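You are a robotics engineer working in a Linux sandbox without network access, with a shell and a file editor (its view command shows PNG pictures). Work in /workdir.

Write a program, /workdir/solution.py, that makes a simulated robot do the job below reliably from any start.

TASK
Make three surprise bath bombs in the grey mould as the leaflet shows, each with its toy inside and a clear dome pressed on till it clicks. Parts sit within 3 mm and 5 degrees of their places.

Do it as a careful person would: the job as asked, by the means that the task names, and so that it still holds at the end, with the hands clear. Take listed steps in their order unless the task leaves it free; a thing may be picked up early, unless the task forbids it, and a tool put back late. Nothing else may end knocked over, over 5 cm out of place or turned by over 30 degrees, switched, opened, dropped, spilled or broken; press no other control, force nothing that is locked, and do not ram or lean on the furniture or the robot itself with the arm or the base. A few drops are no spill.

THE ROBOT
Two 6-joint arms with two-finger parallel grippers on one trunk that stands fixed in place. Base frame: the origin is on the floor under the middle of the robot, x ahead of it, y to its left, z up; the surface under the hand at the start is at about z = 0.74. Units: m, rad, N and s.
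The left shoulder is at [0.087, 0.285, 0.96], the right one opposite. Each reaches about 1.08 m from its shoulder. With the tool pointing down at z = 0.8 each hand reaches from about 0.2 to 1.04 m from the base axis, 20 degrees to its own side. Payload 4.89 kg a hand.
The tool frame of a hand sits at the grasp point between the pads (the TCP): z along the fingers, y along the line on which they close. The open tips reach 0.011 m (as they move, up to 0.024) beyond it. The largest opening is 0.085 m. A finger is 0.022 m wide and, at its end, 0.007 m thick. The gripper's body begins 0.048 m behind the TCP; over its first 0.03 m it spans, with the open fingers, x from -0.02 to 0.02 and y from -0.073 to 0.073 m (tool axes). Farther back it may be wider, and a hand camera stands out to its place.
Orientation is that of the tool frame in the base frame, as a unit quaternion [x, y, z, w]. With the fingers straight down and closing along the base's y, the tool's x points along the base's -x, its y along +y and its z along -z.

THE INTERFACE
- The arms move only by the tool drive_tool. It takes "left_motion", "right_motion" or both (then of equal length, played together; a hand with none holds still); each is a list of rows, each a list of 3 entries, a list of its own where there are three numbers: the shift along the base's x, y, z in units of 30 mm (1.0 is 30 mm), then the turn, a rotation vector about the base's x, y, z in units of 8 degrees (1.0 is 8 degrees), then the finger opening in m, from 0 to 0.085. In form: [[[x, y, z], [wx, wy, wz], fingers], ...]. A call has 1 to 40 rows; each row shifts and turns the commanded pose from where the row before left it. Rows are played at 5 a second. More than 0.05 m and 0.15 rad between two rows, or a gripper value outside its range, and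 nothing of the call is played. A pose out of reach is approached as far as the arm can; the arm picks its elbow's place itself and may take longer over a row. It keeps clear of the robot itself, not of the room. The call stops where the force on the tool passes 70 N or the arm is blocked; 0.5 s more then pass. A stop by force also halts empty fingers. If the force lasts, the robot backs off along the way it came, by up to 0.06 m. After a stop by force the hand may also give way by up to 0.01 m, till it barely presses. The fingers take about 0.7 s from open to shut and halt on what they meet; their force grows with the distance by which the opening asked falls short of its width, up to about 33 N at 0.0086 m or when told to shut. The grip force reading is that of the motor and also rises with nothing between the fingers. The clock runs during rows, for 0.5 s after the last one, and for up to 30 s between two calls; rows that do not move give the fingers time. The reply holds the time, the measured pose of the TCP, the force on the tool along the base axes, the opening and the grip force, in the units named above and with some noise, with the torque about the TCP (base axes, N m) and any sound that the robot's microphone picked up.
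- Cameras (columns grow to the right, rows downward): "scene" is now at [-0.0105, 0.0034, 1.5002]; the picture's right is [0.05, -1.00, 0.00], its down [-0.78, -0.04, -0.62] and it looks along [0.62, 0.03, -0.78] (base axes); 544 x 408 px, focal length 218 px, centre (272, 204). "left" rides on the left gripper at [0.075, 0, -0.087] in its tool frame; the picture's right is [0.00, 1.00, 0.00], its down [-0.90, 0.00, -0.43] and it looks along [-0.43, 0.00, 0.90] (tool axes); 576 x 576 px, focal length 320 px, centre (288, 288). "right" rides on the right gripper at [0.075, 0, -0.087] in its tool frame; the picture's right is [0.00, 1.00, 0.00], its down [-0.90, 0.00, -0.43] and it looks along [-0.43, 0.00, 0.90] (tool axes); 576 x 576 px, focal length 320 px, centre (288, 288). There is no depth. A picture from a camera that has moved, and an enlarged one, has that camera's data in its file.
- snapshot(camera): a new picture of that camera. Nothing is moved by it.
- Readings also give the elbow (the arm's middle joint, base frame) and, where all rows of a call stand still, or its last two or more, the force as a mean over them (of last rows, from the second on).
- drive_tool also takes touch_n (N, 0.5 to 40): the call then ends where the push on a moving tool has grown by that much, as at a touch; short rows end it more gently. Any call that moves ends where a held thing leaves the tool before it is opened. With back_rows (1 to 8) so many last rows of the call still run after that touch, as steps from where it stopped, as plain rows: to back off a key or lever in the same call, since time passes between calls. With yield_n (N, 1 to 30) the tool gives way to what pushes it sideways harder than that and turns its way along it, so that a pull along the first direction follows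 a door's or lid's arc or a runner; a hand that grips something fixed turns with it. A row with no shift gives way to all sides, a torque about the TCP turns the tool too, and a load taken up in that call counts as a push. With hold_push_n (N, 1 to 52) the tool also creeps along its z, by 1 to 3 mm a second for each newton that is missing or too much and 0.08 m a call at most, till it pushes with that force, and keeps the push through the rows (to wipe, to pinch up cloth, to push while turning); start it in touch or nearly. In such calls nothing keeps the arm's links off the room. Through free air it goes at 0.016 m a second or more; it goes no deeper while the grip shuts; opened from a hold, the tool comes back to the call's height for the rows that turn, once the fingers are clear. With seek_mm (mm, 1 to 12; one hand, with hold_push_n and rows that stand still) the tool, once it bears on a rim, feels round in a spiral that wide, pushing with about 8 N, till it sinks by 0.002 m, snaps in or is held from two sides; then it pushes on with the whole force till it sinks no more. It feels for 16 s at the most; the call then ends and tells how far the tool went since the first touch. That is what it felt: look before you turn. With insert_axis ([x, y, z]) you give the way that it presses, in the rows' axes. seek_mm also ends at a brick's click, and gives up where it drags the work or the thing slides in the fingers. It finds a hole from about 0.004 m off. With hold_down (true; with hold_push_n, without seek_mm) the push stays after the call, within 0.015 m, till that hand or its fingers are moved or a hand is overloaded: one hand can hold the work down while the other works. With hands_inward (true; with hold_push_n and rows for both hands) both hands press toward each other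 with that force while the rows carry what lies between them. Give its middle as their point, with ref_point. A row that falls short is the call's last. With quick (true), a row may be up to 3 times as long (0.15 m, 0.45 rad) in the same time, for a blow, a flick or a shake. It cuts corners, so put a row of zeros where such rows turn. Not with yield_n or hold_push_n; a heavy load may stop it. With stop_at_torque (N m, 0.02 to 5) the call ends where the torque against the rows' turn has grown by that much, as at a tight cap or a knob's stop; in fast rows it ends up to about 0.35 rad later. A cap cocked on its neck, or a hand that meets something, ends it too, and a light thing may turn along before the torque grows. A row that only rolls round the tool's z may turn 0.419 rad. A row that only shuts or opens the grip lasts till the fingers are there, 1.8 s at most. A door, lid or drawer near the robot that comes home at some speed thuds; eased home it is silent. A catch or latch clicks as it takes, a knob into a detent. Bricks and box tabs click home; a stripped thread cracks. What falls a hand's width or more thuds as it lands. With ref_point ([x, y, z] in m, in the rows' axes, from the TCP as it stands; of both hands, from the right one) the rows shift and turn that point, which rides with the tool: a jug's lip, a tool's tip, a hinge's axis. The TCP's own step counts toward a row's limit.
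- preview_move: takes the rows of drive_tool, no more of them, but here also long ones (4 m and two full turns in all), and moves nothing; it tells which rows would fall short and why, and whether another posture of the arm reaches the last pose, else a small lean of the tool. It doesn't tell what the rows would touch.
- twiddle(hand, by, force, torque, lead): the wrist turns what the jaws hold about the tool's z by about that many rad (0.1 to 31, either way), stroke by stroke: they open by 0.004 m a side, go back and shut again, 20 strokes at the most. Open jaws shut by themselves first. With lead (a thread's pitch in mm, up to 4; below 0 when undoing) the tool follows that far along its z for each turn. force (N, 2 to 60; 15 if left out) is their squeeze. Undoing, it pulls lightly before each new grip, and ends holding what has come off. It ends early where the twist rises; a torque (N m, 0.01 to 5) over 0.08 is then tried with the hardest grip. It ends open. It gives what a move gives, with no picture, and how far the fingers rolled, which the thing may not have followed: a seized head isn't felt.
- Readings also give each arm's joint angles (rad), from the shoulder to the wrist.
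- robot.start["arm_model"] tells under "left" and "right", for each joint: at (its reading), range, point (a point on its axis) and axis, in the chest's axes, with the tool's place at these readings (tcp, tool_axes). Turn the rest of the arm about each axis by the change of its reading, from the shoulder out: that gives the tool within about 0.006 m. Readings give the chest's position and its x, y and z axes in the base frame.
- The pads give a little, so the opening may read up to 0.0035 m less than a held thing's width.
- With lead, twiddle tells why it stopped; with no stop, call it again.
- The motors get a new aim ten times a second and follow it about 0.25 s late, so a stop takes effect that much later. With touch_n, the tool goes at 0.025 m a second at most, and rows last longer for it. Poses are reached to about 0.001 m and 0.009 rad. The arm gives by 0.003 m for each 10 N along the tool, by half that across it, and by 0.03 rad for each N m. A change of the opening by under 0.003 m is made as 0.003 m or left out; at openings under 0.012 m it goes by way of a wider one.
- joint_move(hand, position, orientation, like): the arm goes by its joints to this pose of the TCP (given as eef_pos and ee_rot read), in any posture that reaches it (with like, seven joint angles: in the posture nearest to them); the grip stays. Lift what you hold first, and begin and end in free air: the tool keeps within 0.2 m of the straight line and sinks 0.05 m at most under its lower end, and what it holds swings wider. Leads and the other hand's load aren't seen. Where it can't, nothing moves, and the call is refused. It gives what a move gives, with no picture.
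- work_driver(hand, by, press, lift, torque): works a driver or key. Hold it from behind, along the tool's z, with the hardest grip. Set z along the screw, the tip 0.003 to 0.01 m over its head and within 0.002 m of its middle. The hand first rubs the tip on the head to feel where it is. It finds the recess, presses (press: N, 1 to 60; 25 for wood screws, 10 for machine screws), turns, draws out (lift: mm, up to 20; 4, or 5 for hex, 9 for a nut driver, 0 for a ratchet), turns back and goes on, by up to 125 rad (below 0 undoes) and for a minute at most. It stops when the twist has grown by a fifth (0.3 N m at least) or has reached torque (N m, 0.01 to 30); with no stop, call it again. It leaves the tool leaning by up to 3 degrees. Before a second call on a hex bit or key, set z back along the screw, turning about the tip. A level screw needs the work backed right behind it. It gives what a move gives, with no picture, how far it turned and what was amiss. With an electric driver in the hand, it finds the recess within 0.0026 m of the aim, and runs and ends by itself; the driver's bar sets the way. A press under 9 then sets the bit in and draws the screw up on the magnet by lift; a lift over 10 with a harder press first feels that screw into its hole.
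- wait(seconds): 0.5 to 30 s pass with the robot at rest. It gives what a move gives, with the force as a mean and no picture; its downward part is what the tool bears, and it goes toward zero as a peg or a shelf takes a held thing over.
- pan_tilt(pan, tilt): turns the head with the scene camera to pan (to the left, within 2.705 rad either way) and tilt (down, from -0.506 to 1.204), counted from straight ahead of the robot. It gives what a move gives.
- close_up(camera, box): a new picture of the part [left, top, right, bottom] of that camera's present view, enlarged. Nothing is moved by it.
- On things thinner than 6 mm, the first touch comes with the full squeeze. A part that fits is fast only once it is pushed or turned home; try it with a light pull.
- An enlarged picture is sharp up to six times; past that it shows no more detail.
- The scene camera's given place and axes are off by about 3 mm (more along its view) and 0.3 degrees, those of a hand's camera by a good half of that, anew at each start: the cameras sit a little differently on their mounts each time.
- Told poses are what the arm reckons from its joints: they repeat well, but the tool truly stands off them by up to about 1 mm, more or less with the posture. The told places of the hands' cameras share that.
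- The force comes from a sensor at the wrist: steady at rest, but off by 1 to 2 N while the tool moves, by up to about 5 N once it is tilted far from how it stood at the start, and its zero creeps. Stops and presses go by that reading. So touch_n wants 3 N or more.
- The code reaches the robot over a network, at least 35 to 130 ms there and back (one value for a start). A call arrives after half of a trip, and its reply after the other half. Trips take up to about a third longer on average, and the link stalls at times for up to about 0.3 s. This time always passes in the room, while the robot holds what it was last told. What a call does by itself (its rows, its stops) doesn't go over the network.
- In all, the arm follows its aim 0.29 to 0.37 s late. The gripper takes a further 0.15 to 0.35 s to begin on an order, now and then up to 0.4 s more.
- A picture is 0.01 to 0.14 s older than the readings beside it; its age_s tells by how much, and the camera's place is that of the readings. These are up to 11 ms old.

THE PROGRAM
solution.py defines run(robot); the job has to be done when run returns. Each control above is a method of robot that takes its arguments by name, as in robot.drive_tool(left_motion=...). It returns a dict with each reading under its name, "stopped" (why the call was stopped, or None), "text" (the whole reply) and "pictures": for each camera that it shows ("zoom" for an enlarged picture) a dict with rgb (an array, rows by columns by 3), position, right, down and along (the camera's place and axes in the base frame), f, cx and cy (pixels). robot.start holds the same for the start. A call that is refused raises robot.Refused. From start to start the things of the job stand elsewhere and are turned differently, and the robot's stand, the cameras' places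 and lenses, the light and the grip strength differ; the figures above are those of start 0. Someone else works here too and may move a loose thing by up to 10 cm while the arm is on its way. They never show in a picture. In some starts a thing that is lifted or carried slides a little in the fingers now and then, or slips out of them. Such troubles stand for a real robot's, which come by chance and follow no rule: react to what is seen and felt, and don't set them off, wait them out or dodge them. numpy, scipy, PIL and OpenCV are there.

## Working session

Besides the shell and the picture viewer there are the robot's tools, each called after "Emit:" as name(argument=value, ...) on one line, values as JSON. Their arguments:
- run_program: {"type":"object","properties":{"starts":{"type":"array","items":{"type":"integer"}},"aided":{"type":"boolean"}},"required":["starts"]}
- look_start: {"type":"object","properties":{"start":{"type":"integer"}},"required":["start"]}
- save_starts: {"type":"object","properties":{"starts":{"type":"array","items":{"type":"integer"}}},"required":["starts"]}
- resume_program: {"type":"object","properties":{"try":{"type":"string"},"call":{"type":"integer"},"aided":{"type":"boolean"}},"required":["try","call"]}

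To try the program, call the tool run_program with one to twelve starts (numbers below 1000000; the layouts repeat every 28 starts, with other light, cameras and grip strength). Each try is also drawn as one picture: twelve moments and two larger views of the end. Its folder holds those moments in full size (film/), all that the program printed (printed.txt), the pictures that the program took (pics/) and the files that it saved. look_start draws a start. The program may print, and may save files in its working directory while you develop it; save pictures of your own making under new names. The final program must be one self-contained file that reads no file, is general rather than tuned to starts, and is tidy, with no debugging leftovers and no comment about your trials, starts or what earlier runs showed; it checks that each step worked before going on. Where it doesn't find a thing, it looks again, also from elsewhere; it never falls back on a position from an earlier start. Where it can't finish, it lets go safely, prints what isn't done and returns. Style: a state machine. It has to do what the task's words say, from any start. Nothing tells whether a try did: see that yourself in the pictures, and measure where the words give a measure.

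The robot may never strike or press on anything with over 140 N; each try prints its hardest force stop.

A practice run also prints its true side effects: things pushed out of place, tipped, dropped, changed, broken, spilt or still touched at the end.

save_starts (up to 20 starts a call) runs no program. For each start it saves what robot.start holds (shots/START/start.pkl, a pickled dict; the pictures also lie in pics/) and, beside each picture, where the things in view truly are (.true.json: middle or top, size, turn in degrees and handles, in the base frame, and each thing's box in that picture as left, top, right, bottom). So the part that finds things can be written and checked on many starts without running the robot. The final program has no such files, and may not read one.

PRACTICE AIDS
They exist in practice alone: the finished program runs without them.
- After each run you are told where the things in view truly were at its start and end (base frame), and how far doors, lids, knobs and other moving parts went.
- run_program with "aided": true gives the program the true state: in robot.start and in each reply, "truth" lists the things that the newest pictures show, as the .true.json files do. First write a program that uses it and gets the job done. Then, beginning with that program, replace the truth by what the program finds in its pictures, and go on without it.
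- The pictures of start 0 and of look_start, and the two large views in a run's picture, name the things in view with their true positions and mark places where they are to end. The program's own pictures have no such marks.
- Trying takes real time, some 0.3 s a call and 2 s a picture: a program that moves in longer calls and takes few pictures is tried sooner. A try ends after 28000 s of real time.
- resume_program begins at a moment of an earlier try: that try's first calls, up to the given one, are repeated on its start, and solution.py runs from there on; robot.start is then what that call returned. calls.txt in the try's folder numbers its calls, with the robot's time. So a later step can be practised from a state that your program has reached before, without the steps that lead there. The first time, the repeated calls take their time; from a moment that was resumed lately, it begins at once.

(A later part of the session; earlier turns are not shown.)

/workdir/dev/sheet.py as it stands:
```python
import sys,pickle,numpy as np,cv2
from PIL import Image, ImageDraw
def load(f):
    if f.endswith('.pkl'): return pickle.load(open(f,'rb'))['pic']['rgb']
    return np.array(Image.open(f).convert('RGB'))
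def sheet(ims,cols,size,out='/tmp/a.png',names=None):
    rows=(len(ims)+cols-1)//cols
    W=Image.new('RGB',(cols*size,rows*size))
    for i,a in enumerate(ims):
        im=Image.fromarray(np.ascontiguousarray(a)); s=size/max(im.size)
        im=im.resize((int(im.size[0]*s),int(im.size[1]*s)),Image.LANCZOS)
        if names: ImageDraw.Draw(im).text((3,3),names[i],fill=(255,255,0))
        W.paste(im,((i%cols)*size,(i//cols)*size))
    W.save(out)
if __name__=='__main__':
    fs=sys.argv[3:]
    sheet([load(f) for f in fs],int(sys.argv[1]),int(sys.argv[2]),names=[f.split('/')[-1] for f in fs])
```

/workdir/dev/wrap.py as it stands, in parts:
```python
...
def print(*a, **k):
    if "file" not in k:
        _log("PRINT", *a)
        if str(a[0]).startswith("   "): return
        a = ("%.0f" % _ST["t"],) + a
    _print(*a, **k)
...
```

Emit:
run_program(starts=[0,2,3,4,6], aided=true)

```text
start 0: the program ran to its end; ended at 799 s after 375 calls; force stops 0; side effects: none; picture: runs/024_start0/film.png
truly, at the start (base frame, m): three cup mould middle [0.651, -0.006, 0.749], turned -86.0 degrees; lower shell middle [0.542, 0.122, 0.754], turned -133.0 degrees; tiny toy duck middle [0.626, -0.146, 0.752], turned -80.0 degrees; upper shell middle [0.681, 0.301, 0.759], turned -163.0 degrees; lower shell middle [0.564, 0.36, 0.761], turned -87.0 degrees; tiny toy fish middle [0.717, -0.272, 0.758], turned -16.0 degrees; upper shell middle [0.645, 0.227, 0.759], turned 24.0 degrees; lower shell middle [0.567, 0.2, 0.761], turned 35.0 degrees; tiny toy frog middle [0.647, -0.382, 0.758], turned -95.0 degrees; upper shell middle [0.689, 0.373, 0.759], turned 169.0 degrees; mould dome middle [0.539, -0.143, 0.769], turned -153.0 degrees; mould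 dome middle [0.551, -0.294, 0.773], turned -121.0 degrees; mould dome middle [0.701, -0.407, 0.773], turned -7.0 degrees; toy and dome board middle [0.62, -0.305, 0.744], turned -90.0 degrees; shell board middle [0.613, 0.277, 0.744], turned -87.0 degrees; measuring jug middle [0.815, -0.425, 0.812], turned -90.0 degrees
truly, at the end (base frame, m): three cup mould middle [0.651, -0.005, 0.749], turned -86.0 degrees; lower shell middle [0.653, 0.075, 0.761], turned -115.0 degrees; tiny toy duck middle [0.626, -0.146, 0.752], turned -80.0 degrees; upper shell middle [0.681, 0.301, 0.759], turned -163.0 degrees; lower shell middle [0.657, -0.005, 0.761], turned -128.0 degrees; upper shell middle [0.657, -0.005, 0.783], turned 3.0 degrees; lower shell middle [0.662, -0.084, 0.761], turned 21.0 degrees; upper shell middle [0.663, -0.085, 0.783], turned 109.0 degrees; mould dome middle [0.662, -0.085, 0.777], turned -137.0 degrees; mould dome middle [0.657, -0.005, 0.777], turned -95.0 degrees; mould dome middle [0.701, -0.407, 0.773], turned -7.0 degrees; toy and dome board middle [0.62, -0.305, 0.744], turned -90.0 degrees; shell board middle [0.613, 0.277, 0.744], turned -87.0 degrees
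truly, parts that move: kitchen scale tare button slides from 0 (shut) to 2 (open) mm: -0 at the start, -0 to -0 on the way, -0 at the end
220 duck: what was seen is not the part
281 duck: what was seen is not the part
336 duck: not found
350 duck: what was seen is not the part
413 duck: what was seen is not the part
798 Not done: duck, white upper shell, dome for the pink cup
real 517 s

start 2: the program ran to its end; ended at 742 s after 394 calls; force stops 0; side effects: water jug was pushed out of place; picture: runs/024_start2/film.png
truly, at the start (base frame, m): three cup mould middle [0.543, -0.018, 0.749], turned -84.0 degrees; lower shell middle [0.476, 0.187, 0.761], turned -90.0 degrees; tiny toy duck middle [0.625, -0.321, 0.752], turned 3.0 degrees; upper shell middle [0.578, 0.29, 0.759], turned 122.0 degrees; lower shell middle [0.534, 0.373, 0.761], turned 38.0 degrees; tiny toy fish middle [0.482, -0.379, 0.758], turned -118.0 degrees; upper shell middle [0.561, 0.184, 0.759], turned -172.0 degrees; lower shell middle [0.495, 0.294, 0.761], turned -76.0 degrees; tiny toy frog middle [0.464, -0.208, 0.758], turned -81.0 degrees; upper shell middle [0.426, 0.128, 0.752], turned -42.0 degrees; mould dome middle [0.526, -0.207, 0.773], turned 95.0 degrees; mould dome middle [0.466, -0.305, 0.773], turned 165.0 degrees; mould dome middle [0.554, -0.406, 0.773], turned -86.0 degrees; kitchen scale tare button middle [0.667, 0.39, 0.759], slid to -0.0 (shut 0.0, open 0.002); kitchen scale middle [0.753, 0.445, 0.749], turned -90.0 degrees; leaflet middle [0.732, -0.01, 0.873], turned -90.0 degrees
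truly, at the end (base frame, m): three cup mould middle [0.543, -0.018, 0.749], turned -84.0 degrees; lower shell middle [0.541, 0.062, 0.761], turned -95.0 degrees; upper shell middle [0.54, 0.062, 0.783], turned 101.0 degrees; lower shell middle [0.548, -0.017, 0.761], turned 0.0 degrees; upper shell middle [0.548, -0.018, 0.783], turned 178.0 degrees; lower shell middle [0.556, -0.096, 0.761], turned -116.0 degrees; upper shell middle [0.557, -0.095, 0.783], turned -5.0 degrees; mould dome middle [0.557, -0.097, 0.777], turned 117.0 degrees; mould dome middle [0.549, -0.017, 0.777], turned -161.0 degrees; toy and dome board middle [0.508, -0.321, 0.744], turned -86.0 degrees; shell board middle [0.498, 0.286, 0.744], turned -90.0 degrees; measuring jug middle [0.756, -0.457, 0.812], turned -110.0 degrees
truly, parts that move: kitchen scale tare button slides from 0 (shut) to 2 (open) mm: -0 at the start, -0 to -0 on the way, -0 at the end
742 All three bath bombs are made.
real 462 s

start 3: the program ran to its end; ended at 879 s after 426 calls; force stops 0; side effects: none; picture: runs/024_start3/film.png
truly, at the start (base frame, m): three cup mould middle [0.629, -0.038, 0.749], turned -90.0 degrees; lower shell middle [0.567, 0.164, 0.761], turned -92.0 degrees; tiny toy duck middle [0.561, -0.415, 0.758], turned 27.0 degrees; upper shell middle [0.707, 0.25, 0.759], turned -126.0 degrees; lower shell middle [0.557, 0.317, 0.761], turned -101.0 degrees; tiny toy fish middle [0.5, -0.458, 0.748], turned 144.0 degrees; upper shell middle [0.665, 0.154, 0.759], turned 75.0 degrees; lower shell middle [0.57, 0.249, 0.761], turned -92.0 degrees; tiny toy frog middle [0.711, -0.441, 0.758], turned 113.0 degrees; upper shell middle [0.663, 0.331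, 0.759], turned -92.0 degrees; mould dome middle [0.537, -0.289, 0.773], turned -41.0 degrees; mould dome middle [0.677, -0.36, 0.773], turned 58.0 degrees; mould dome middle [0.669, -0.245, 0.773], turned 172.0 degrees; kitchen scale tare button middle [0.767, 0.34, 0.759], slid to -0.0 (shut 0.0, open 0.002); shell board middle [0.615, 0.247, 0.744], turned -92.0 degrees; kitchen scale middle [0.853, 0.395, 0.749], turned -90.0 degrees
truly, at the end (base frame, m): three cup mould middle [0.629, -0.038, 0.749], turned -90.0 degrees; lower shell middle [0.636, 0.042, 0.761], turned -91.0 degrees; upper shell middle [0.636, 0.042, 0.783], turned -140.0 degrees; lower shell middle [0.636, -0.037, 0.761], turned -86.0 degrees; upper shell middle [0.635, -0.037, 0.783], turned 56.0 degrees; lower shell middle [0.635, -0.118, 0.761], turned -122.0 degrees; upper shell middle [0.635, -0.117, 0.783], turned -122.0 degrees; mould dome middle [0.635, -0.118, 0.777], turned -10.0 degrees; mould dome middle [0.635, -0.038, 0.777], turned 98.0 degrees; mould dome middle [0.636, 0.042, 0.777], turned -158.0 degrees; toy and dome board middle [0.616, -0.363, 0.744], turned -89.0 degrees; shell board middle [0.615, 0.247, 0.744], turned -92.0 degrees
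truly, parts that move: kitchen scale tare button slides from 0 (shut) to 2 (open) mm: -0 at the start, -0 to -0 on the way, -0 at the end
879 All three bath bombs are made.
real 487 s

start 4: the program ran to its end; ended at 780 s after 403 calls; force stops 0; side effects: none; picture: runs/024_start4/film.png
truly, at the start (base frame, m): three cup mould middle [0.657, -0.004, 0.749], turned 119.0 degrees; lower shell middle [0.625, 0.2, 0.761], turned -90.0 degrees; tiny toy duck middle [0.731, -0.186, 0.758], turned -117.0 degrees; upper shell middle [0.763, 0.271, 0.759], turned 35.0 degrees; lower shell middle [0.59, 0.382, 0.761], turned 62.0 degrees; tiny toy fish middle [0.645, -0.253, 0.758], turned -2.0 degrees; upper shell middle [0.715, 0.2, 0.759], turned -90.0 degrees; lower shell middle [0.674, 0.293, 0.761], turned 67.0 degrees; tiny toy frog middle [0.566, -0.217, 0.758], turned 116.0 degrees; upper shell middle [0.703, 0.378, 0.759], turned 148.0 degrees; mould dome middle [0.539, -0.286, 0.768], turned -105.0 degrees; mould dome middle [0.751, -0.316, 0.773], turned -91.0 degrees; mould dome middle [0.702, -0.391, 0.773], turned -91.0 degrees; shell board middle [0.67, 0.285, 0.744], turned -90.0 degrees; kitchen scale tare button middle [0.817, 0.39, 0.759], slid to -0.0 (shut 0.0, open 0.002); toy and dome board middle [0.664, -0.303, 0.744], turned -91.0 degrees
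truly, at the end (base frame, m): three cup mould middle [0.657, -0.005, 0.749], turned 119.0 degrees; lower shell middle [0.691, -0.077, 0.761], turned -107.0 degrees; upper shell middle [0.691, -0.077, 0.783], turned 4.0 degrees; lower shell middle [0.652, -0.007, 0.761], turned 34.0 degrees; upper shell middle [0.652, -0.008, 0.783], turned -121.0 degrees; lower shell middle [0.614, 0.062, 0.761], turned 51.0 degrees; upper shell middle [0.614, 0.062, 0.783], turned 117.0 degrees; mould dome middle [0.539, -0.286, 0.768], turned -105.0 degrees; mould dome middle [0.614, 0.062, 0.777], turned -94.0 degrees; mould dome middle [0.652, -0.008, 0.777], turned -76.0 degrees; toy and dome board middle [0.664, -0.303, 0.744], turned -91.0 degrees; shell board middle [0.67, 0.285, 0.744], turned -90.0 degrees
truly, parts that move: kitchen scale tare button slides from 0 (shut) to 2 (open) mm: -0 at the start, -0 to -0 on the way, -0 at the end
123 blue lower shell: the grip missed
574 dome for the pink cup: it has been moved
587 dome for the pink cup: it has been moved
600 dome for the pink cup: it has been moved
612 dome for the pink cup: it has been moved
626 dome for the pink cup: it has been moved
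638 dome for the pink cup: it has been moved
652 dome for the pink cup: it has been moved
780 Not done: dome for the pink cup
real 484 s

start 6: the program ran to its end; ended at 717 s after 387 calls; force stops 0; side effects: none; picture: runs/024_start6/film.png
truly, at the start (base frame, m): three cup mould middle [0.64, 0.09, 0.749], turned -90.0 degrees; lower shell middle [0.531, 0.304, 0.761], turned 117.0 degrees; tiny toy duck middle [0.645, -0.055, 0.752], turned 90.0 degrees; upper shell middle [0.665, 0.385, 0.759], turned -90.0 degrees; lower shell middle [0.511, 0.486, 0.758], turned 70.0 degrees; tiny toy fish middle [0.561, -0.097, 0.758], turned 4.0 degrees; upper shell middle [0.676, 0.256, 0.759], turned -173.0 degrees; lower shell middle [0.525, 0.217, 0.754], turned 143.0 degrees; tiny toy frog middle [0.738, -0.28, 0.749], turned 102.0 degrees; upper shell middle [0.612, 0.451, 0.759], turned -106.0 degrees; mould dome middle [0.67, -0.152, 0.773], turned 55.0 degrees; mould dome middle [0.542, -0.157, 0.773], turned 179.0 degrees; mould dome middle [0.65, -0.299, 0.773], turned -89.0 degrees; shell board middle [0.62, 0.385, 0.744], turned -90.0 degrees; kitchen scale tare button middle [0.767, 0.49, 0.759], slid to -0.0 (shut 0.0, open 0.002); toy and dome board middle [0.609, -0.212, 0.744], turned -89.0 degrees
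truly, at the end (base frame, m): three cup mould middle [0.64, 0.09, 0.749], turned -90.0 degrees; lower shell middle [0.646, 0.169, 0.761], turned 103.0 degrees; upper shell middle [0.645, 0.17, 0.783], turned -120.0 degrees; lower shell middle [0.646, 0.09, 0.761], turned 19.0 degrees; upper shell middle [0.645, 0.089, 0.783], turned 171.0 degrees; lower shell middle [0.646, 0.01, 0.761], turned 135.0 degrees; upper shell middle [0.612, 0.451, 0.759], turned -106.0 degrees; mould dome middle [0.67, -0.152, 0.773], turned 55.0 degrees; mould dome middle [0.646, 0.17, 0.777], turned -166.0 degrees; mould dome middle [0.646, 0.09, 0.777], turned -60.0 degrees; shell board middle [0.62, 0.385, 0.744], turned -90.0 degrees; toy and dome board middle [0.609, -0.212, 0.744], turned -89.0 degrees
truly, parts that move: kitchen scale tare button slides from 0 (shut) to 2 (open) mm: -0 at the start, -0 to -0 on the way, -0 at the end
171 green lower shell: the grip missed
451 frog: out of reach
459 frog: out of reach
466 frog: out of reach
473 frog: out of reach
480 frog: out of reach
486 frog: out of reach
493 frog: out of reach
717 Not done: frog, purple upper shell, dome for the green cup
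real 436 s
```

```bash
cd /workdir; grep -n -m1 -A22 "LOCATE duck" runs/024_start0/log.txt | cut -c1-200; echo; grep -m1 -A42 "LOCATE duck" runs/024_start2/log.txt | cut -c1-200; echo; grep -m1 -A9 "LOCATE dome" runs/024_start4/log.txt | cut -c1-200; echo; grep -m1 -A8 "LOCATE frog" runs/024_start6/log.txt | cut -c1-200; grep offsets runs/024_*/log.txt | cut -c1-120
```

```text
64: 199 #99 LOCATE duck w 85.1
65- 207 #103    fit f028 Toy [ 632.8 -141.2  744.1] t59.3 y67.5 s0.58 err [ 1.6 -2.6 -2.6] true t123 y-80.0
66- 207 #103 LOCATE duck w 85.1
67- 207 #103 SEARCH duck w 85.1
68- 220 #109    fit f029 Toy [ 632.7 -153.4  742.2] t54.6 y-66.4 s0.60 err [ 2.2 -0.1 -3.7] true t123 y-80.0
69- 220 #109 PRINT duck: what was seen is not the part
70- 220 #109 RECOVER duck w 85.1
71- 220 #109 LOCATE duck w 85.1
72- 220 #109 SEARCH duck w 85.1
73- 281 #131    fit f030 Toy [633.1 218.3 745.8] t24.4 y97.1 s0.49 err [  5.4 368.3   3.4] true t123 y-80.0
74- 281 #131 PRINT duck: what was seen is not the part
75- 281 #131 RECOVER duck w 85.1
76- 281 #131 LOCATE duck w 85.1
77- 281 #131 SEARCH duck w 85.1
78- 336 #149 PRINT duck: not found
79- 336 #149 RECOVER duck w 85.1
80- 336 #149 LOCATE duck w 85.1
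81- 336 #149 SEARCH duck w 85.1
82- 350 #155    fit f031 Toy [ 632.7 -155.   749.3] t88.2 y-54.1 s0.58 err [ 0.9 -0.2 -2.4] true t123 y-80.0
83- 350 #155 PRINT duck: what was seen is not the part
84- 350 #155 RECOVER duck w 85.1
85- 350 #155 LOCATE duck w 85.1
86- 350 #155 SEARCH duck w 85.1

 194 #99 LOCATE duck w 85.1
 202 #103    fit f028 Toy [ 616.1 -321.4  751.8] t89.8 y-177.2 s0.98 err [ 1.5  0.1 -0.2] true t90 y3.0
 202 #103 APPROACH duck w 85.1
 208 #107    fit f029 Toy [ 615.  -321.6  751.5] t89.8 y-177.2 s1.00 err [ 0.5 -0.1 -0.4] true t90 y3.0
 208 #107 GRASP duck w 85.1
 208 #107    tool [ 642.3 -320.1  767.3] lean 45 roll 3 open 28 width 16 room 79.9 turning
 220 #112 PUT_DOWN duck w 16.5
 228 #115    drive [ 562.5 -312.6  780.9] F [0.4, 0.9, -1.4] w 16.5  
 231 #116    drive [ 563.1 -312.2  775.6] F [0.3, 0.2, 1.1] w 16.5  
 234 #118 LOCATE duck w 28.1
 244 #123    fit f030 Toy [ 578.8 -321.   747.3] t0.4 y150.5 s1.00 err [ 1.7  0.  -0.2] true t0 y150.0
 244 #123 APPROACH duck w 85.1
 248 #127    fit f031 Toy [ 578.1 -320.9  747.5] t0.0 y150.5 s1.00 err [1.1 0.1 0. ] true t0 y150.0
 248 #127 GRASP duck w 85.1
 248 #127    tool [ 578.1 -320.9  779.7] lean 0 roll -26 open 30 width 16 room 0.0 
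 261 #132 AIM duck w 15.8
 267 #134    fit f032 Mould [543.6 -18.  740. ] t0.0 y-83.8 s1.00 err [ 0.6 -0.  -0.2] true t0 y-84.0
 267 #135    fit f033 Toy [553.9  90.4 813.7] t0.6 y-113.7 s0.92 err [-0.1 -0.4  1.2] true t1 y-114.0
 267 #135    fit f034 Toy [554.  91. 813.] t0.2 y-113.8 s0.94 err [ 0.1 -0.   0.5] true t1 y-114.0
 267 #135    fit f035 Round [540.5  62.3 747.5] t0.0 y-113.8 s0.68 err [0.5 0.3 0.2] true t0 y-98.0
 267 #135 SET_IN duck w 15.8
 267 #135    goal [540.8  63.6 791.6] lean 0.3 held [ 1.4 -0.5 32.1] planned [ 0.   0.  32.2]
 271 #137    drive [540.5  63.2 811.7] F [-0.3, 0.5, -0.1] w 15.8  
 276 #138    drive [540.   63.1 799.8] F [0.1, 0.1, 0.5] w 15.8  
 279 #140 CHECK duck w 28.1
 283 #143    fit f036 Mould [543.8 -18.1 740. ] t0.0 y-83.8 s1.00 err [ 0.8 -0.1 -0.2] true t0 y-84.0
 283 #144    fit f037 Toy [539.2  61.3 759.6] t0.3 y-113.6 s1.00 err [ 0.2 -0.7  0.1] true t0 y-113.0
 283 #144 PRINT    off [-1.9 -0.8  0.1] 0.2 0.3 1.0
 283 #144 ADJUST duck w 85.1
 292 #148    drive [539.5  61.1 799.6] F [0.1, 0.2, 0.1] w 32.3  
 298 #152    drive [540.6  62.1 799.9] F [0.0, -0.1, 0.1] w 14.5  
 301 #154 CHECK duck w 25.7
 306 #157    fit f038 Mould [543.6 -18.1 740. ] t0.0 y-83.8 s1.00 err [ 0.6 -0.1 -0.2] true t0 y-84.0
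 306 #158    fit f039 Toy [541.   61.6 759.6] t0.2 y-114.5 s0.98 err [ 0.1 -0.5  0.1] true t0 y-114.0
 306 #158 PRINT    off [ 0.1 -0.5  0.1] 0.7 0.2 0.98
 306 #158 LOCATE fish w 85.1
 315 #162    fit f040 Toy [ 483.2 -378.8  746.6] t0.6 y-118.0 s0.98 err [ 1.2  0.3 -0.9] true t0 y-118.0
 315 #162 APPROACH fish w 85.1
 321 #166    fit f041 Toy [ 483.  -379.3  747.5] t0.0 y-118.0 s0.95 err [ 1.  -0.3  0. ] true t0 y-118.0
 321 #166 GRASP fish w 85.1
 321 #166    tool [ 483.  -379.3  779.7] lean 0 roll 75 open 30 width 16 room 0.0 
 334 #171 AIM fish w 15.8
 341 #173    fit f042 Mould [543.5 -17.6 740. ] t0.0 y-83.8 s0.96 err [ 0.5  0.4 -0.2] true t0 y-84.0

 562 #285 LOCATE dome for the pink cup w 85.2
 570 #289    fit f083 Round [ 544.3 -286.1  743.6] t12.8 y-2.5 s0.93 err [-0.4 -0.1  0.5] true t13 y-105.0
 570 #289 APPROACH dome for the pink cup w 85.2
 574 #293    fit f084 Round [ 542.3 -285.8  746.1] t12.8 y-2.5 s0.46 err [-2.4  0.2  2.9] true t13 y-105.0
 574 #293 PRINT dome for the pink cup: it has been moved
 574 #293 RECOVER dome for the pink cup w 85.2
 574 #293 LOCATE dome for the pink cup w 85.2
 583 #297    fit f085 Round [ 544.3 -285.9  743.6] t12.8 y-5.1 s0.92 err [-0.4  0.1  0.5] true t13 y-105.0
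 583 #297 APPROACH dome for the pink cup w 85.2
 587 #301    fit f086 Round [ 542.1 -285.4  746. ] t12.8 y-5.1 s0.46 err [-2.5  0.5  2.9] true t13 y-105.0

 442 #217 LOCATE frog w 84.7
 451 #221    fit f053 Toy [ 728.3 -281.9  750.8] t92.1 y65.2 s0.97 err [ 0.6 -0.   1.5] true t92 y102.0
 451 #221 APPROACH frog w 84.7
 451 #225 PRINT frog: out of reach
 451 #225 RECOVER frog w 84.7
 451 #225 LOCATE frog w 84.7
 459 #229    fit f054 Toy [ 728.2 -281.9  751. ] t92.0 y65.5 s0.98 err [0.5 0.  1.7] true t92 y102.0
 459 #229 APPROACH frog w 84.7
 459 #233 PRINT frog: out of reach
runs/024_start0/log.txt:  48 #23    offsets [-1.2 -1.1  2.9] [ 0.2  0.2 -0.8] back 738.0 [('pink low', array([543., 125.
runs/024_start2/log.txt:  48 #23    offsets [ 1.   0.8 -1.6] [-1.4  0.7  1.5] back 637.0 [('pink low', array([475., 186.
runs/024_start3/log.txt:  50 #23    offsets [-2.1 -2.3  2.8] [-0.9  1.   0.1] back 736.0 [('pink low', array([564., 166.
runs/024_start4/log.txt:  50 #23    offsets [ 0.6  0.2 -2.4] [-0.6 -2.7  1.2] back 787.0 [('pink low', array([624., 200.
runs/024_start6/log.txt:  50 #23    offsets [ 1.2 -0.6 -0.1] [-1.7  1.   4.4] back 739.0 [('pink low', array([537., 305.
```

```bash
cd /workdir; python3 dev/sheet.py 2 800 runs/024_start0/f028_locate.jpg runs/024_start0/f029_locate.jpg runs/024_start2/f028_locate.jpg runs/024_start6/f053_locate.jpg; python3 -c "
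from PIL import Image
im=Image.open('/tmp/a.png'); o=Image.new('RGB',(1600,800)); o.paste(im.crop((0,0,1600,400)),(0,0)); o.paste(im.crop((0,800,1600,1200)),(0,400)); o.save('/tmp/a.png')"; ls shots; cat shots/0/pics/000_scene.true.json | head -c 2500
```

```text
0
1
10
11
12
13
2
28
29
3
30
31
32
33
34
35
36
37
38
39
4
40
41
5
56
57
58
59
6
60
61
7
8
9
{"time_s": 0.0, "things": [{"name": "three cup mould", "centre": [0.651, -0.006, 0.749], "size": [0.25, 0.092, 0.018], "yaw": -86.0, "tilt": 0, "foot_top_z": [0.74, 0.757], "box": [252, 186, 308, 203]}, {"name": "lower shell", "centre": [0.542, 0.122, 0.754], "size": [0.048, 0.048, 0.028], "yaw": -133.0, "tilt": 0, "foot_top_z": [0.74, 0.768], "box": [243, 205, 255, 216]}, {"name": "tiny toy duck", "centre": [0.626, -0.146, 0.752], "size": [0.023, 0.017, 0.021], "yaw": -80.0, "tilt": 123, "foot_top_z": [0.736, 0.767]}, {"name": "upper shell", "centre": [0.681, 0.301, 0.759], "size": [0.048, 0.048, 0.024], "yaw": -163.0, "tilt": 0, "foot_top_z": [0.747, 0.771], "box": [209, 181, 220, 191]}, {"name": "lower shell", "centre": [0.564, 0.36, 0.761], "size": [0.048, 0.048, 0.028], "yaw": -87.0, "tilt": 0, "foot_top_z": [0.747, 0.775], "box": [189, 198, 201, 209]}, {"name": "tiny toy fish", "centre": [0.717, -0.272, 0.758], "size": [0.023, 0.017, 0.021], "yaw": -16.0, "tilt": 0, "foot_top_z": [0.747, 0.768]}, {"name": "upper shell", "centre": [0.645, 0.227, 0.759], "size": [0.048, 0.048, 0.024], "yaw": 24.0, "tilt": 0, "foot_top_z": [0.747, 0.771], "box": [223, 188, 234, 197]}, {"name": "lower shell", "centre": [0.567, 0.2, 0.761], "size": [0.048, 0.048, 0.028], "yaw": 35.0, "tilt": 0, "foot_top_z": [0.747, 0.775], "box": [226, 199, 237, 210]}, {"name": "tiny toy frog", "centre": [0.647, -0.382, 0.758], "size": [0.023, 0.017, 0.021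], "yaw": -95.0, "tilt": 0, "foot_top_z": [0.747, 0.768]}, {"name": "upper shell", "centre": [0.689, 0.373, 0.759], "size": [0.048, 0.048, 0.024], "yaw": 169.0, "tilt": 0, "foot_top_z": [0.747, 0.771], "box": [194, 180, 205, 189]}, {"name": "mould dome", "centre": [0.539, -0.143, 0.769], "size": [0.057, 0.057, 0.051], "yaw": -153.0, "tilt": 8, "foot_top_z": [0.739, 0.8]}, {"name": "mould dome", "centre": [0.551, -0.294, 0.773], "size": [0.057, 0.057, 0.051], "yaw": -121.0, "tilt": 0, "foot_top_z": [0.747, 0.798]}, {"name": "mould dome", "centre": [0.701, -0.407, 0.773], "size": [0.057, 0.057, 0.051], "yaw": -7.0, "tilt": 0, "foot_top_z": [0.747, 0.798]}, {"name": "toy and dome board", "centre": [0.62, -0.305, 0.744], "size": [0.266, 0.2, 0.008], "yaw": -90.0, "tilt": 0, "foot_top_z": [0.74, 0.747], "box": [315, 184, 382, 222]}, {"name": "shell board", "centre": [0.613, 0.277, 0.744], "size": [0.262, 0.2, 0.008], "yaw": -87.0, "tilt": 0, "foot_top_z": [0.74, 0.747], "box": [183, 182, 247, 217]}, {"name": "measuring jug", "centre": [0.815Traceback (most recent call last):
  File "/workdir/dev/sheet.py", line 17, in <module>
    sheet([load(f) for f in fs],int(sys.argv[1]),int(sys.argv[2]),names=[f.split('/')[-1] for f in fs])
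           ~~~~^^^
  File "/workdir/dev/sheet.py", line 5, in load
    return np.array(Image.open(f).convert('RGB'))
                    ~~~~~~~~~~^^^
    fp = builtins.open(filename, "rb")
FileNotFoundError: [Errno 2] No such file or directory: 'runs/024_start0/f029_locate.jpg'
```

View /tmp/a.png

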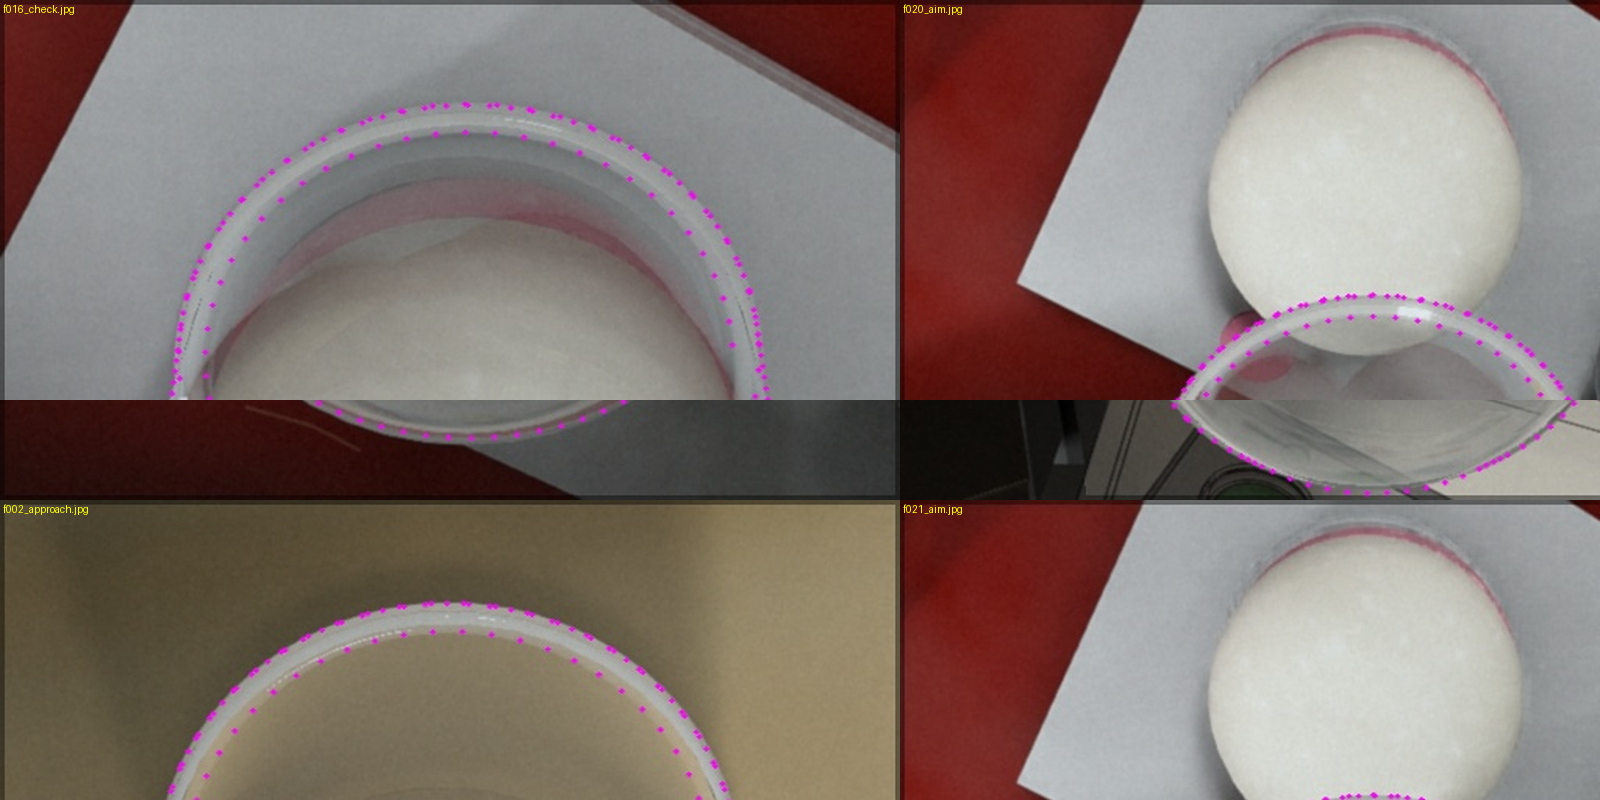

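```bash
cd /workdir; cat > dev/stack.py <<'EOF'
import sys
from PIL import Image, ImageDraw
cols,h=int(sys.argv[1]),int(sys.argv[2]); ims=[]
for f in sys.argv[3:]:
    im=Image.open(f).convert('RGB'); im=im.resize((im.size[0]*h//im.size[1],h),Image.LANCZOS); ImageDraw.Draw(im).text((3,3),'/'.join(f.split('/')[-2:]),fill=(255,255,0)); ims.append(im)
w=max(i.size[0] for i in ims); W=Image.new('RGB',(cols*w,h*((len(ims)+cols-1)//cols)))
for i,im in enumerate(ims): W.paste(im,(i%cols*w,i//cols*h))
W.save('/tmp/a.png')
EOF
python3 dev/stack.py 2 380 runs/024_start0/f028_* runs/024_start0/f029_* runs/024_start2/f028_* runs/024_start6/f053_*; cat dev/stats.py; python3 dev/stats.py | head -70
```

```text
import pickle,json,numpy as np,cv2,glob,os
np.set_printoptions(precision=2,suppress=True,linewidth=150)
rows=[];tiles=[]
for s in sorted(int(os.path.basename(p)) for p in glob.glob('shots/*')):
    d=pickle.load(open(f'shots/{s}/start.pkl','rb'))
    T={}
    for c in('scene','left','right'):
        for t in json.load(open(f'shots/{s}/pics/000_{c}.true.json'))['things']: T[(t['name'],tuple(t['centre']))]=t
    for c in('left','right'):
        p=d['pictures'][c]; A=np.array([p['right'],p['down'],p['along']]); im=p['rgb'].astype(float)
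        def col(P,r):
            q=A@(np.array(P)-p['position']); u=q[:2]/q[2]*p['f']+288; k=max(1,int(r*p['f']/q[2]))
            if not(k<u[0]<576-k and k<u[1]<330): return None
            return np.median(im[int(u[1])-k:int(u[1])+k+1,int(u[0])-k:int(u[0])+k+1].reshape(-1,3),0)
        for t in T.values():
            n=t['name']; P=np.array(t['centre'])
            if 'three' in n:
                a=np.radians(t['yaw']); ax=np.array([np.cos(a),np.sin(a),0]); ay=np.array([-ax[1],ax[0],0])
                for k in(-1,0,1): rows.append(('dot%d'%k,s,col(P+ax*.08*k-ay*.035+[0,0,.003],.003)))
                for k in(-1,1): rows.append(('grey',s,col(P+ax*.04*k-ay*.025,.008)))
            elif 'shell'==n[-5:]: rows.append((n,s,col(P+[0,0,.008],.014)))
            elif 'toy' in n and 'tiny' in n: rows.append((n,s,col(P-[0,0,.002],.004)))
            elif 'board' in n and P[2]>.7: rows.append(('wood',s,col(P,.05))); rows.append(('table',s,col(P+[-.125,0,0],.01)))
    if s>=28 and len(tiles)<12: tiles.append(d['pictures']['right']['rgb'][:350])
img=np.full((800,900,3),128,np.uint8)
for g in np.arange(-3,3.1,.5):
    cv2.line(img,(int(300+g*200),0),(int(300+g*200),800),(100,100,100)); cv2.line(img,(0,int(250-g*200)),(900,int(250-g*200)),(100,100,100))
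G={}
for n,s,c in rows:
    if c is None: continue
    u,v=np.log((c[0]+8)/(c[1]+8)),np.log((c[2]+8)/(c[1]+8))
    if n=='lower shell': n='pink' if u>.2 else 'blue' if v>0 else 'green'
    if n=='upper shell': n='purple' if v>.2 else 'yellow' if v<-.6 else 'white'
    G.setdefault(n,[]).append((u,v,c.max())); cv2.circle(img,(int(300+u*200),int(250-v*200)),3,tuple(float(x) for x in c),-1)
for n,g in G.items(): g=np.array(g); print(n,len(g),'med',np.median(g,0),'5%',np.percentile(g,4,0),'95%',np.percentile(g,96,0))
from PIL import Image
Image.fromarray(np.vstack([np.hstack(tiles[i*4:i*4+4]) for i in range(3)])).resize((1728,788)).save('/tmp/a.png')
dot-1 45 med [  0.49   0.16 212.  ] 5% [  0.39   0.12 168.16] 95% [  0.56   0.2  244.24]
pink 36 med [  0.48   0.14 147.  ] 5% [  0.43   0.09 113.  ] 95% [  0.52   0.19 184.4 ]
blue 32 med [ -0.3    0.29 125.5 ] 5% [-0.35  0.23 84.6 ] 95% [ -0.25   0.32 170.52]
yellow 23 med [  0.1   -0.65 219.  ] 5% [  0.06  -0.73 181.04] 95% [  0.13  -0.6  246.96]
green 32 med [ -0.39  -0.37 122.  ] 5% [-0.42 -0.41 97.72] 95% [ -0.34  -0.31 154.84]
wood 60 med [  0.13  -0.28 191.  ] 5% [  0.08  -0.33 152.08] 95% [  0.17  -0.22 228.28]
table 52 med [  1.2   -0.16 114.5 ] 5% [ 0.31 -0.26 59.52] 95% [  1.41  -0.04 151.8 ]
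dot0 50 med [ -0.39   0.27 193.5 ] 5% [ -0.44   0.22 162.96] 95% [ -0.35   0.3  236.2 ]
dot1 40 med [ -0.44  -0.39 187.5 ] 5% [ -0.49  -0.45 155.12] 95% [ -0.38  -0.33 217.32]
grey 98 med [ -0.01  -0.01 182.5 ] 5% [ -0.05  -0.07 148.88] 95% [  0.04   0.04 225.12]
tiny toy duck 28 med [  0.21  -1.58 192.  ] 5% [  0.16  -1.97 131.44] 95% [  0.29  -1.2  252.92]
tiny toy fish 32 med [  0.63  -0.63 184.  ] 5% [  0.54  -0.97 132.72] 95% [  0.71  -0.37 240.04]
tiny toy frog 26 med [ -0.76  -0.73 140.  ] 5% [-0.86 -0.8  95.  ] 95% [ -0.27  -0.38 189.  ]
white 35 med [  0.02  -0.06 219.  ] 5% [ -0.02  -0.6  181.44] 95% [  0.07  -0.01 246.64]
purple 26 med [  0.14   0.3  189.  ] 5% [  0.11   0.24 153.  ] 95% [  0.18   0.34 236.  ]
```

View /tmp/a.png

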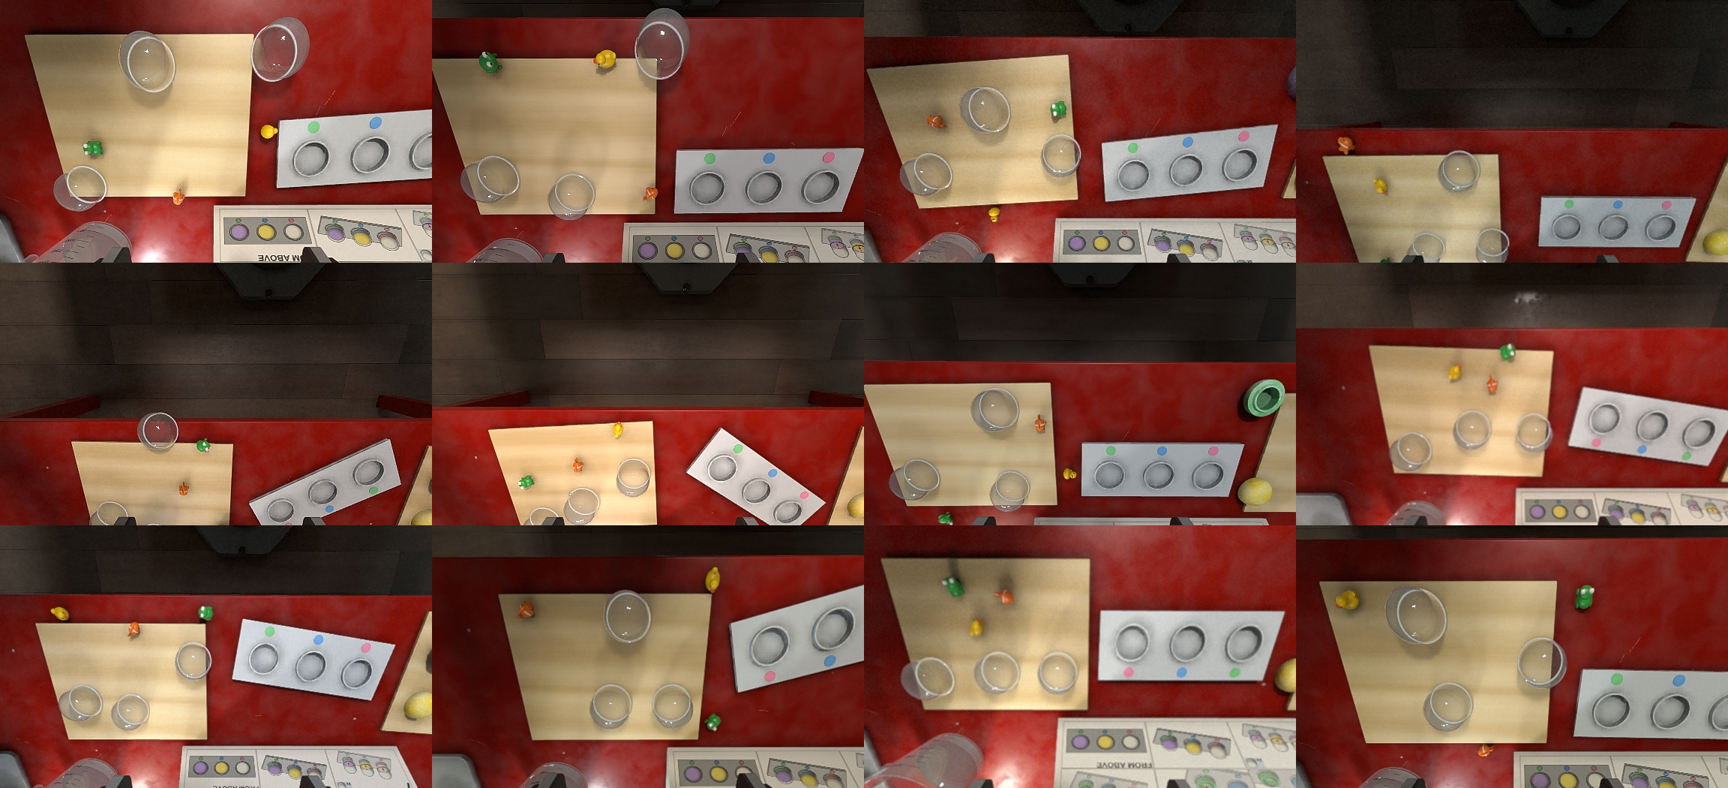

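```bash
cd /workdir; python3 dev/stack.py 2 380 runs/024_start0/f028_* runs/024_start0/f029_* runs/024_start2/f028_* runs/024_start6/f053_*
```

```text
(no output)
```

View /tmp/a.png

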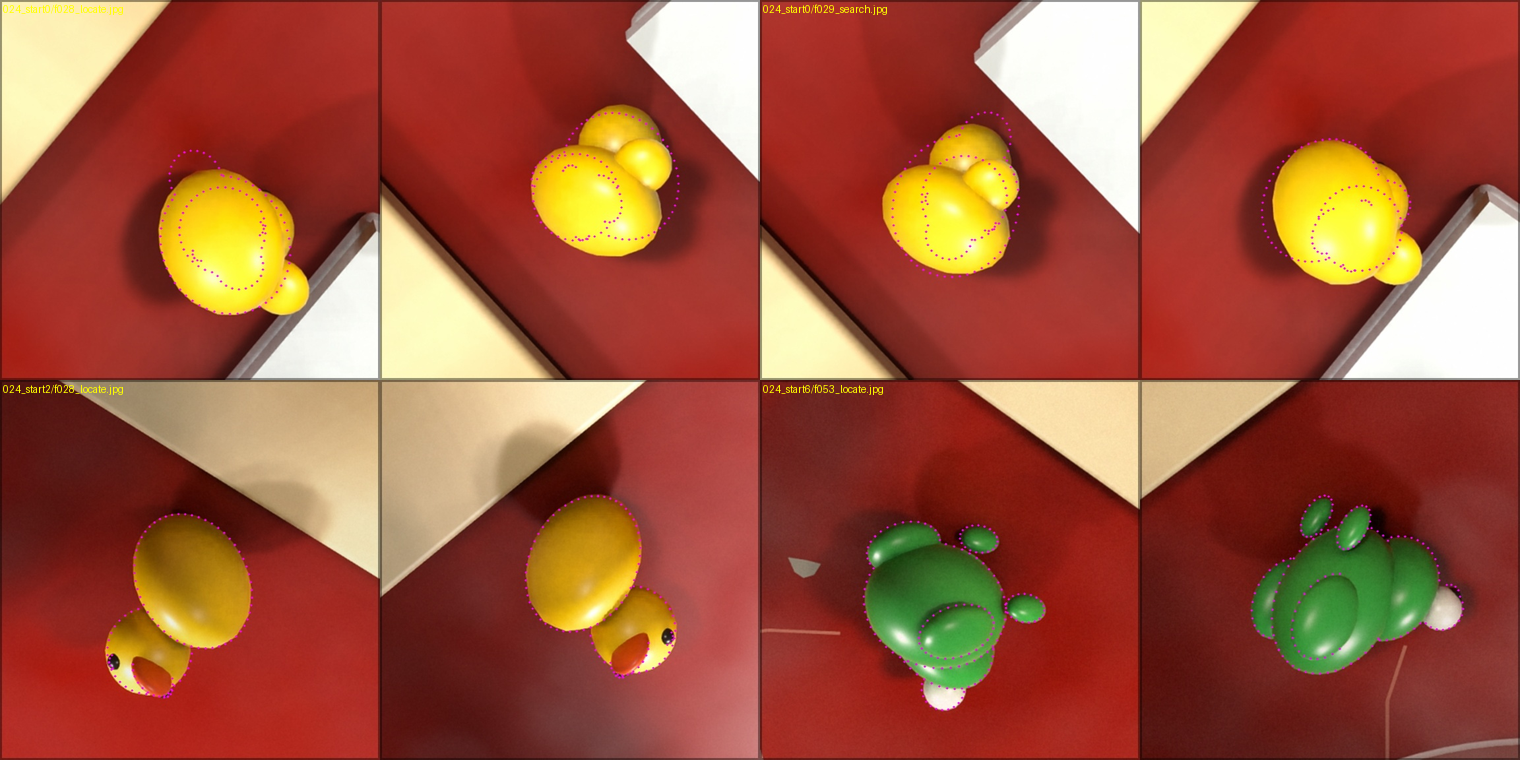

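```bash
cd /workdir; python3 - <<'EOF'
import pickle,glob,json,numpy as np
np.set_printoptions(precision=3,suppress=True)
s=pickle.load(open('/workdir/shots/0/start.pkl','rb'))
m=s['arm_model']['right']
for p,a,at in zip(m['point'],m['axis'],m['at']): print(np.array(p)*1000,np.array(a),at)
print(m['tcp'], s['chest position'])
for st in (0,2,6):
  T={}
  for c in('scene','left','right'):
    for t in json.load(open(f'shots/{st}/pics/000_{c}.true.json'))['things']: T[t['name']]=t
  L=np.array(T['leaflet']['centre'])
  print(st,L)
  if st==0:
    for n,t in T.items():
      if t['centre'][2]>.74 and not any(k in n for k in('toy ','shell','dome')) : print('  ',n,((np.array(t['centre'])-L*(1,1,0))*1000).round(),t['size'],t['yaw'],t['tilt'])
EOF
ls runs/024_start2/state* runs/024_start6/state* runs/024_start0/state* runs/024_start4/state* | tr '\n' ' ' | sed 's/runs\/024_//g'
```

```text
[  60. -420.    0.] [0. 0. 1.] 0.10594
[  45.4 -282.8    0. ] [-0.106  0.994  0.   ] 0.39305
[  45.4 -282.8    0. ] [0. 0. 0.] 0.0
[ 221.1 -395.8  392.6] [-0.106  0.994  0.   ] 1.52071
[ 588.2 -356.8  260.8] [ 0.106 -0.994  0.   ] 1.91567
[ 574.8 -230.5  260.8] [-0.994 -0.106 -0.002] 1.5708
[ 674.4 -219.9  161. ] [ 0.002  0.    -1.   ] 0.10559
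[0.6747, -0.2199, 0.019] [-0.0, 0.0001, 0.9601]
start0/state_109.pkl start0/state_131.pkl start0/state_149.pkl start0/state_155.pkl start0/state_177.pkl start0/state_196.pkl start0/state_222.pkl start0/state_23.pkl start0/state_261.pkl start0/state_287.pkl start0/state_312.pkl start0/state_338.pkl start0/state_343.pkl start0/state_369.pkl start0/state_374.pkl start0/state_48.pkl start0/state_73.pkl start0/state_98.pkl start2/state_118.pkl start2/state_158.pkl start2/state_197.pkl start2/state_222.pkl start2/state_23.pkl start2/state_248.pkl start2/state_273.pkl start2/state_298.pkl start2/state_325.pkl start2/state_330.pkl start2/state_357.pkl start2/state_362.pkl start2/state_388.pkl start2/state_393.pkl start2/state_48.pkl start2/state_73.pkl start2/state_98.pkl start4/state_118.pkl start4/state_144.pkl start4/state_183.pkl start4/state_208.pkl start4/state_23.pkl start4/state_234.pkl start4/state_259.pkl start4/state_284.pkl start4/state_293.pkl start4/state_301.pkl start4/state_309.pkl start4/state_317.pkl start4/state_325.pkl start4/state_333.pkl start4/state_341.pkl start4/state_366.pkl start4/state_371.pkl start4/state_397.pkl start4/state_402.pkl start4/state_48.pkl start4/state_61.pkl start4/state_93.pkl start6/state_118.pkl start6/state_138.pkl start6/state_178.pkl start6/state_217.pkl start6/state_225.pkl start6/state_23.pkl start6/state_233.pkl start6/state_241.pkl start6/state_249.pkl start6/state_257.pkl start6/state_265.pkl start6/state_273.pkl start6/state_299.pkl start6/state_324.pkl start6/state_350.pkl start6/state_355.pkl start6/state_381.pkl start6/state_386.pkl start6/state_48.pkl start6/state_73.pkl start6/state_86.pkl Traceback (most recent call last):
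  File "<stdin>", line 11, in <module>
KeyError: 'leaflet'
```

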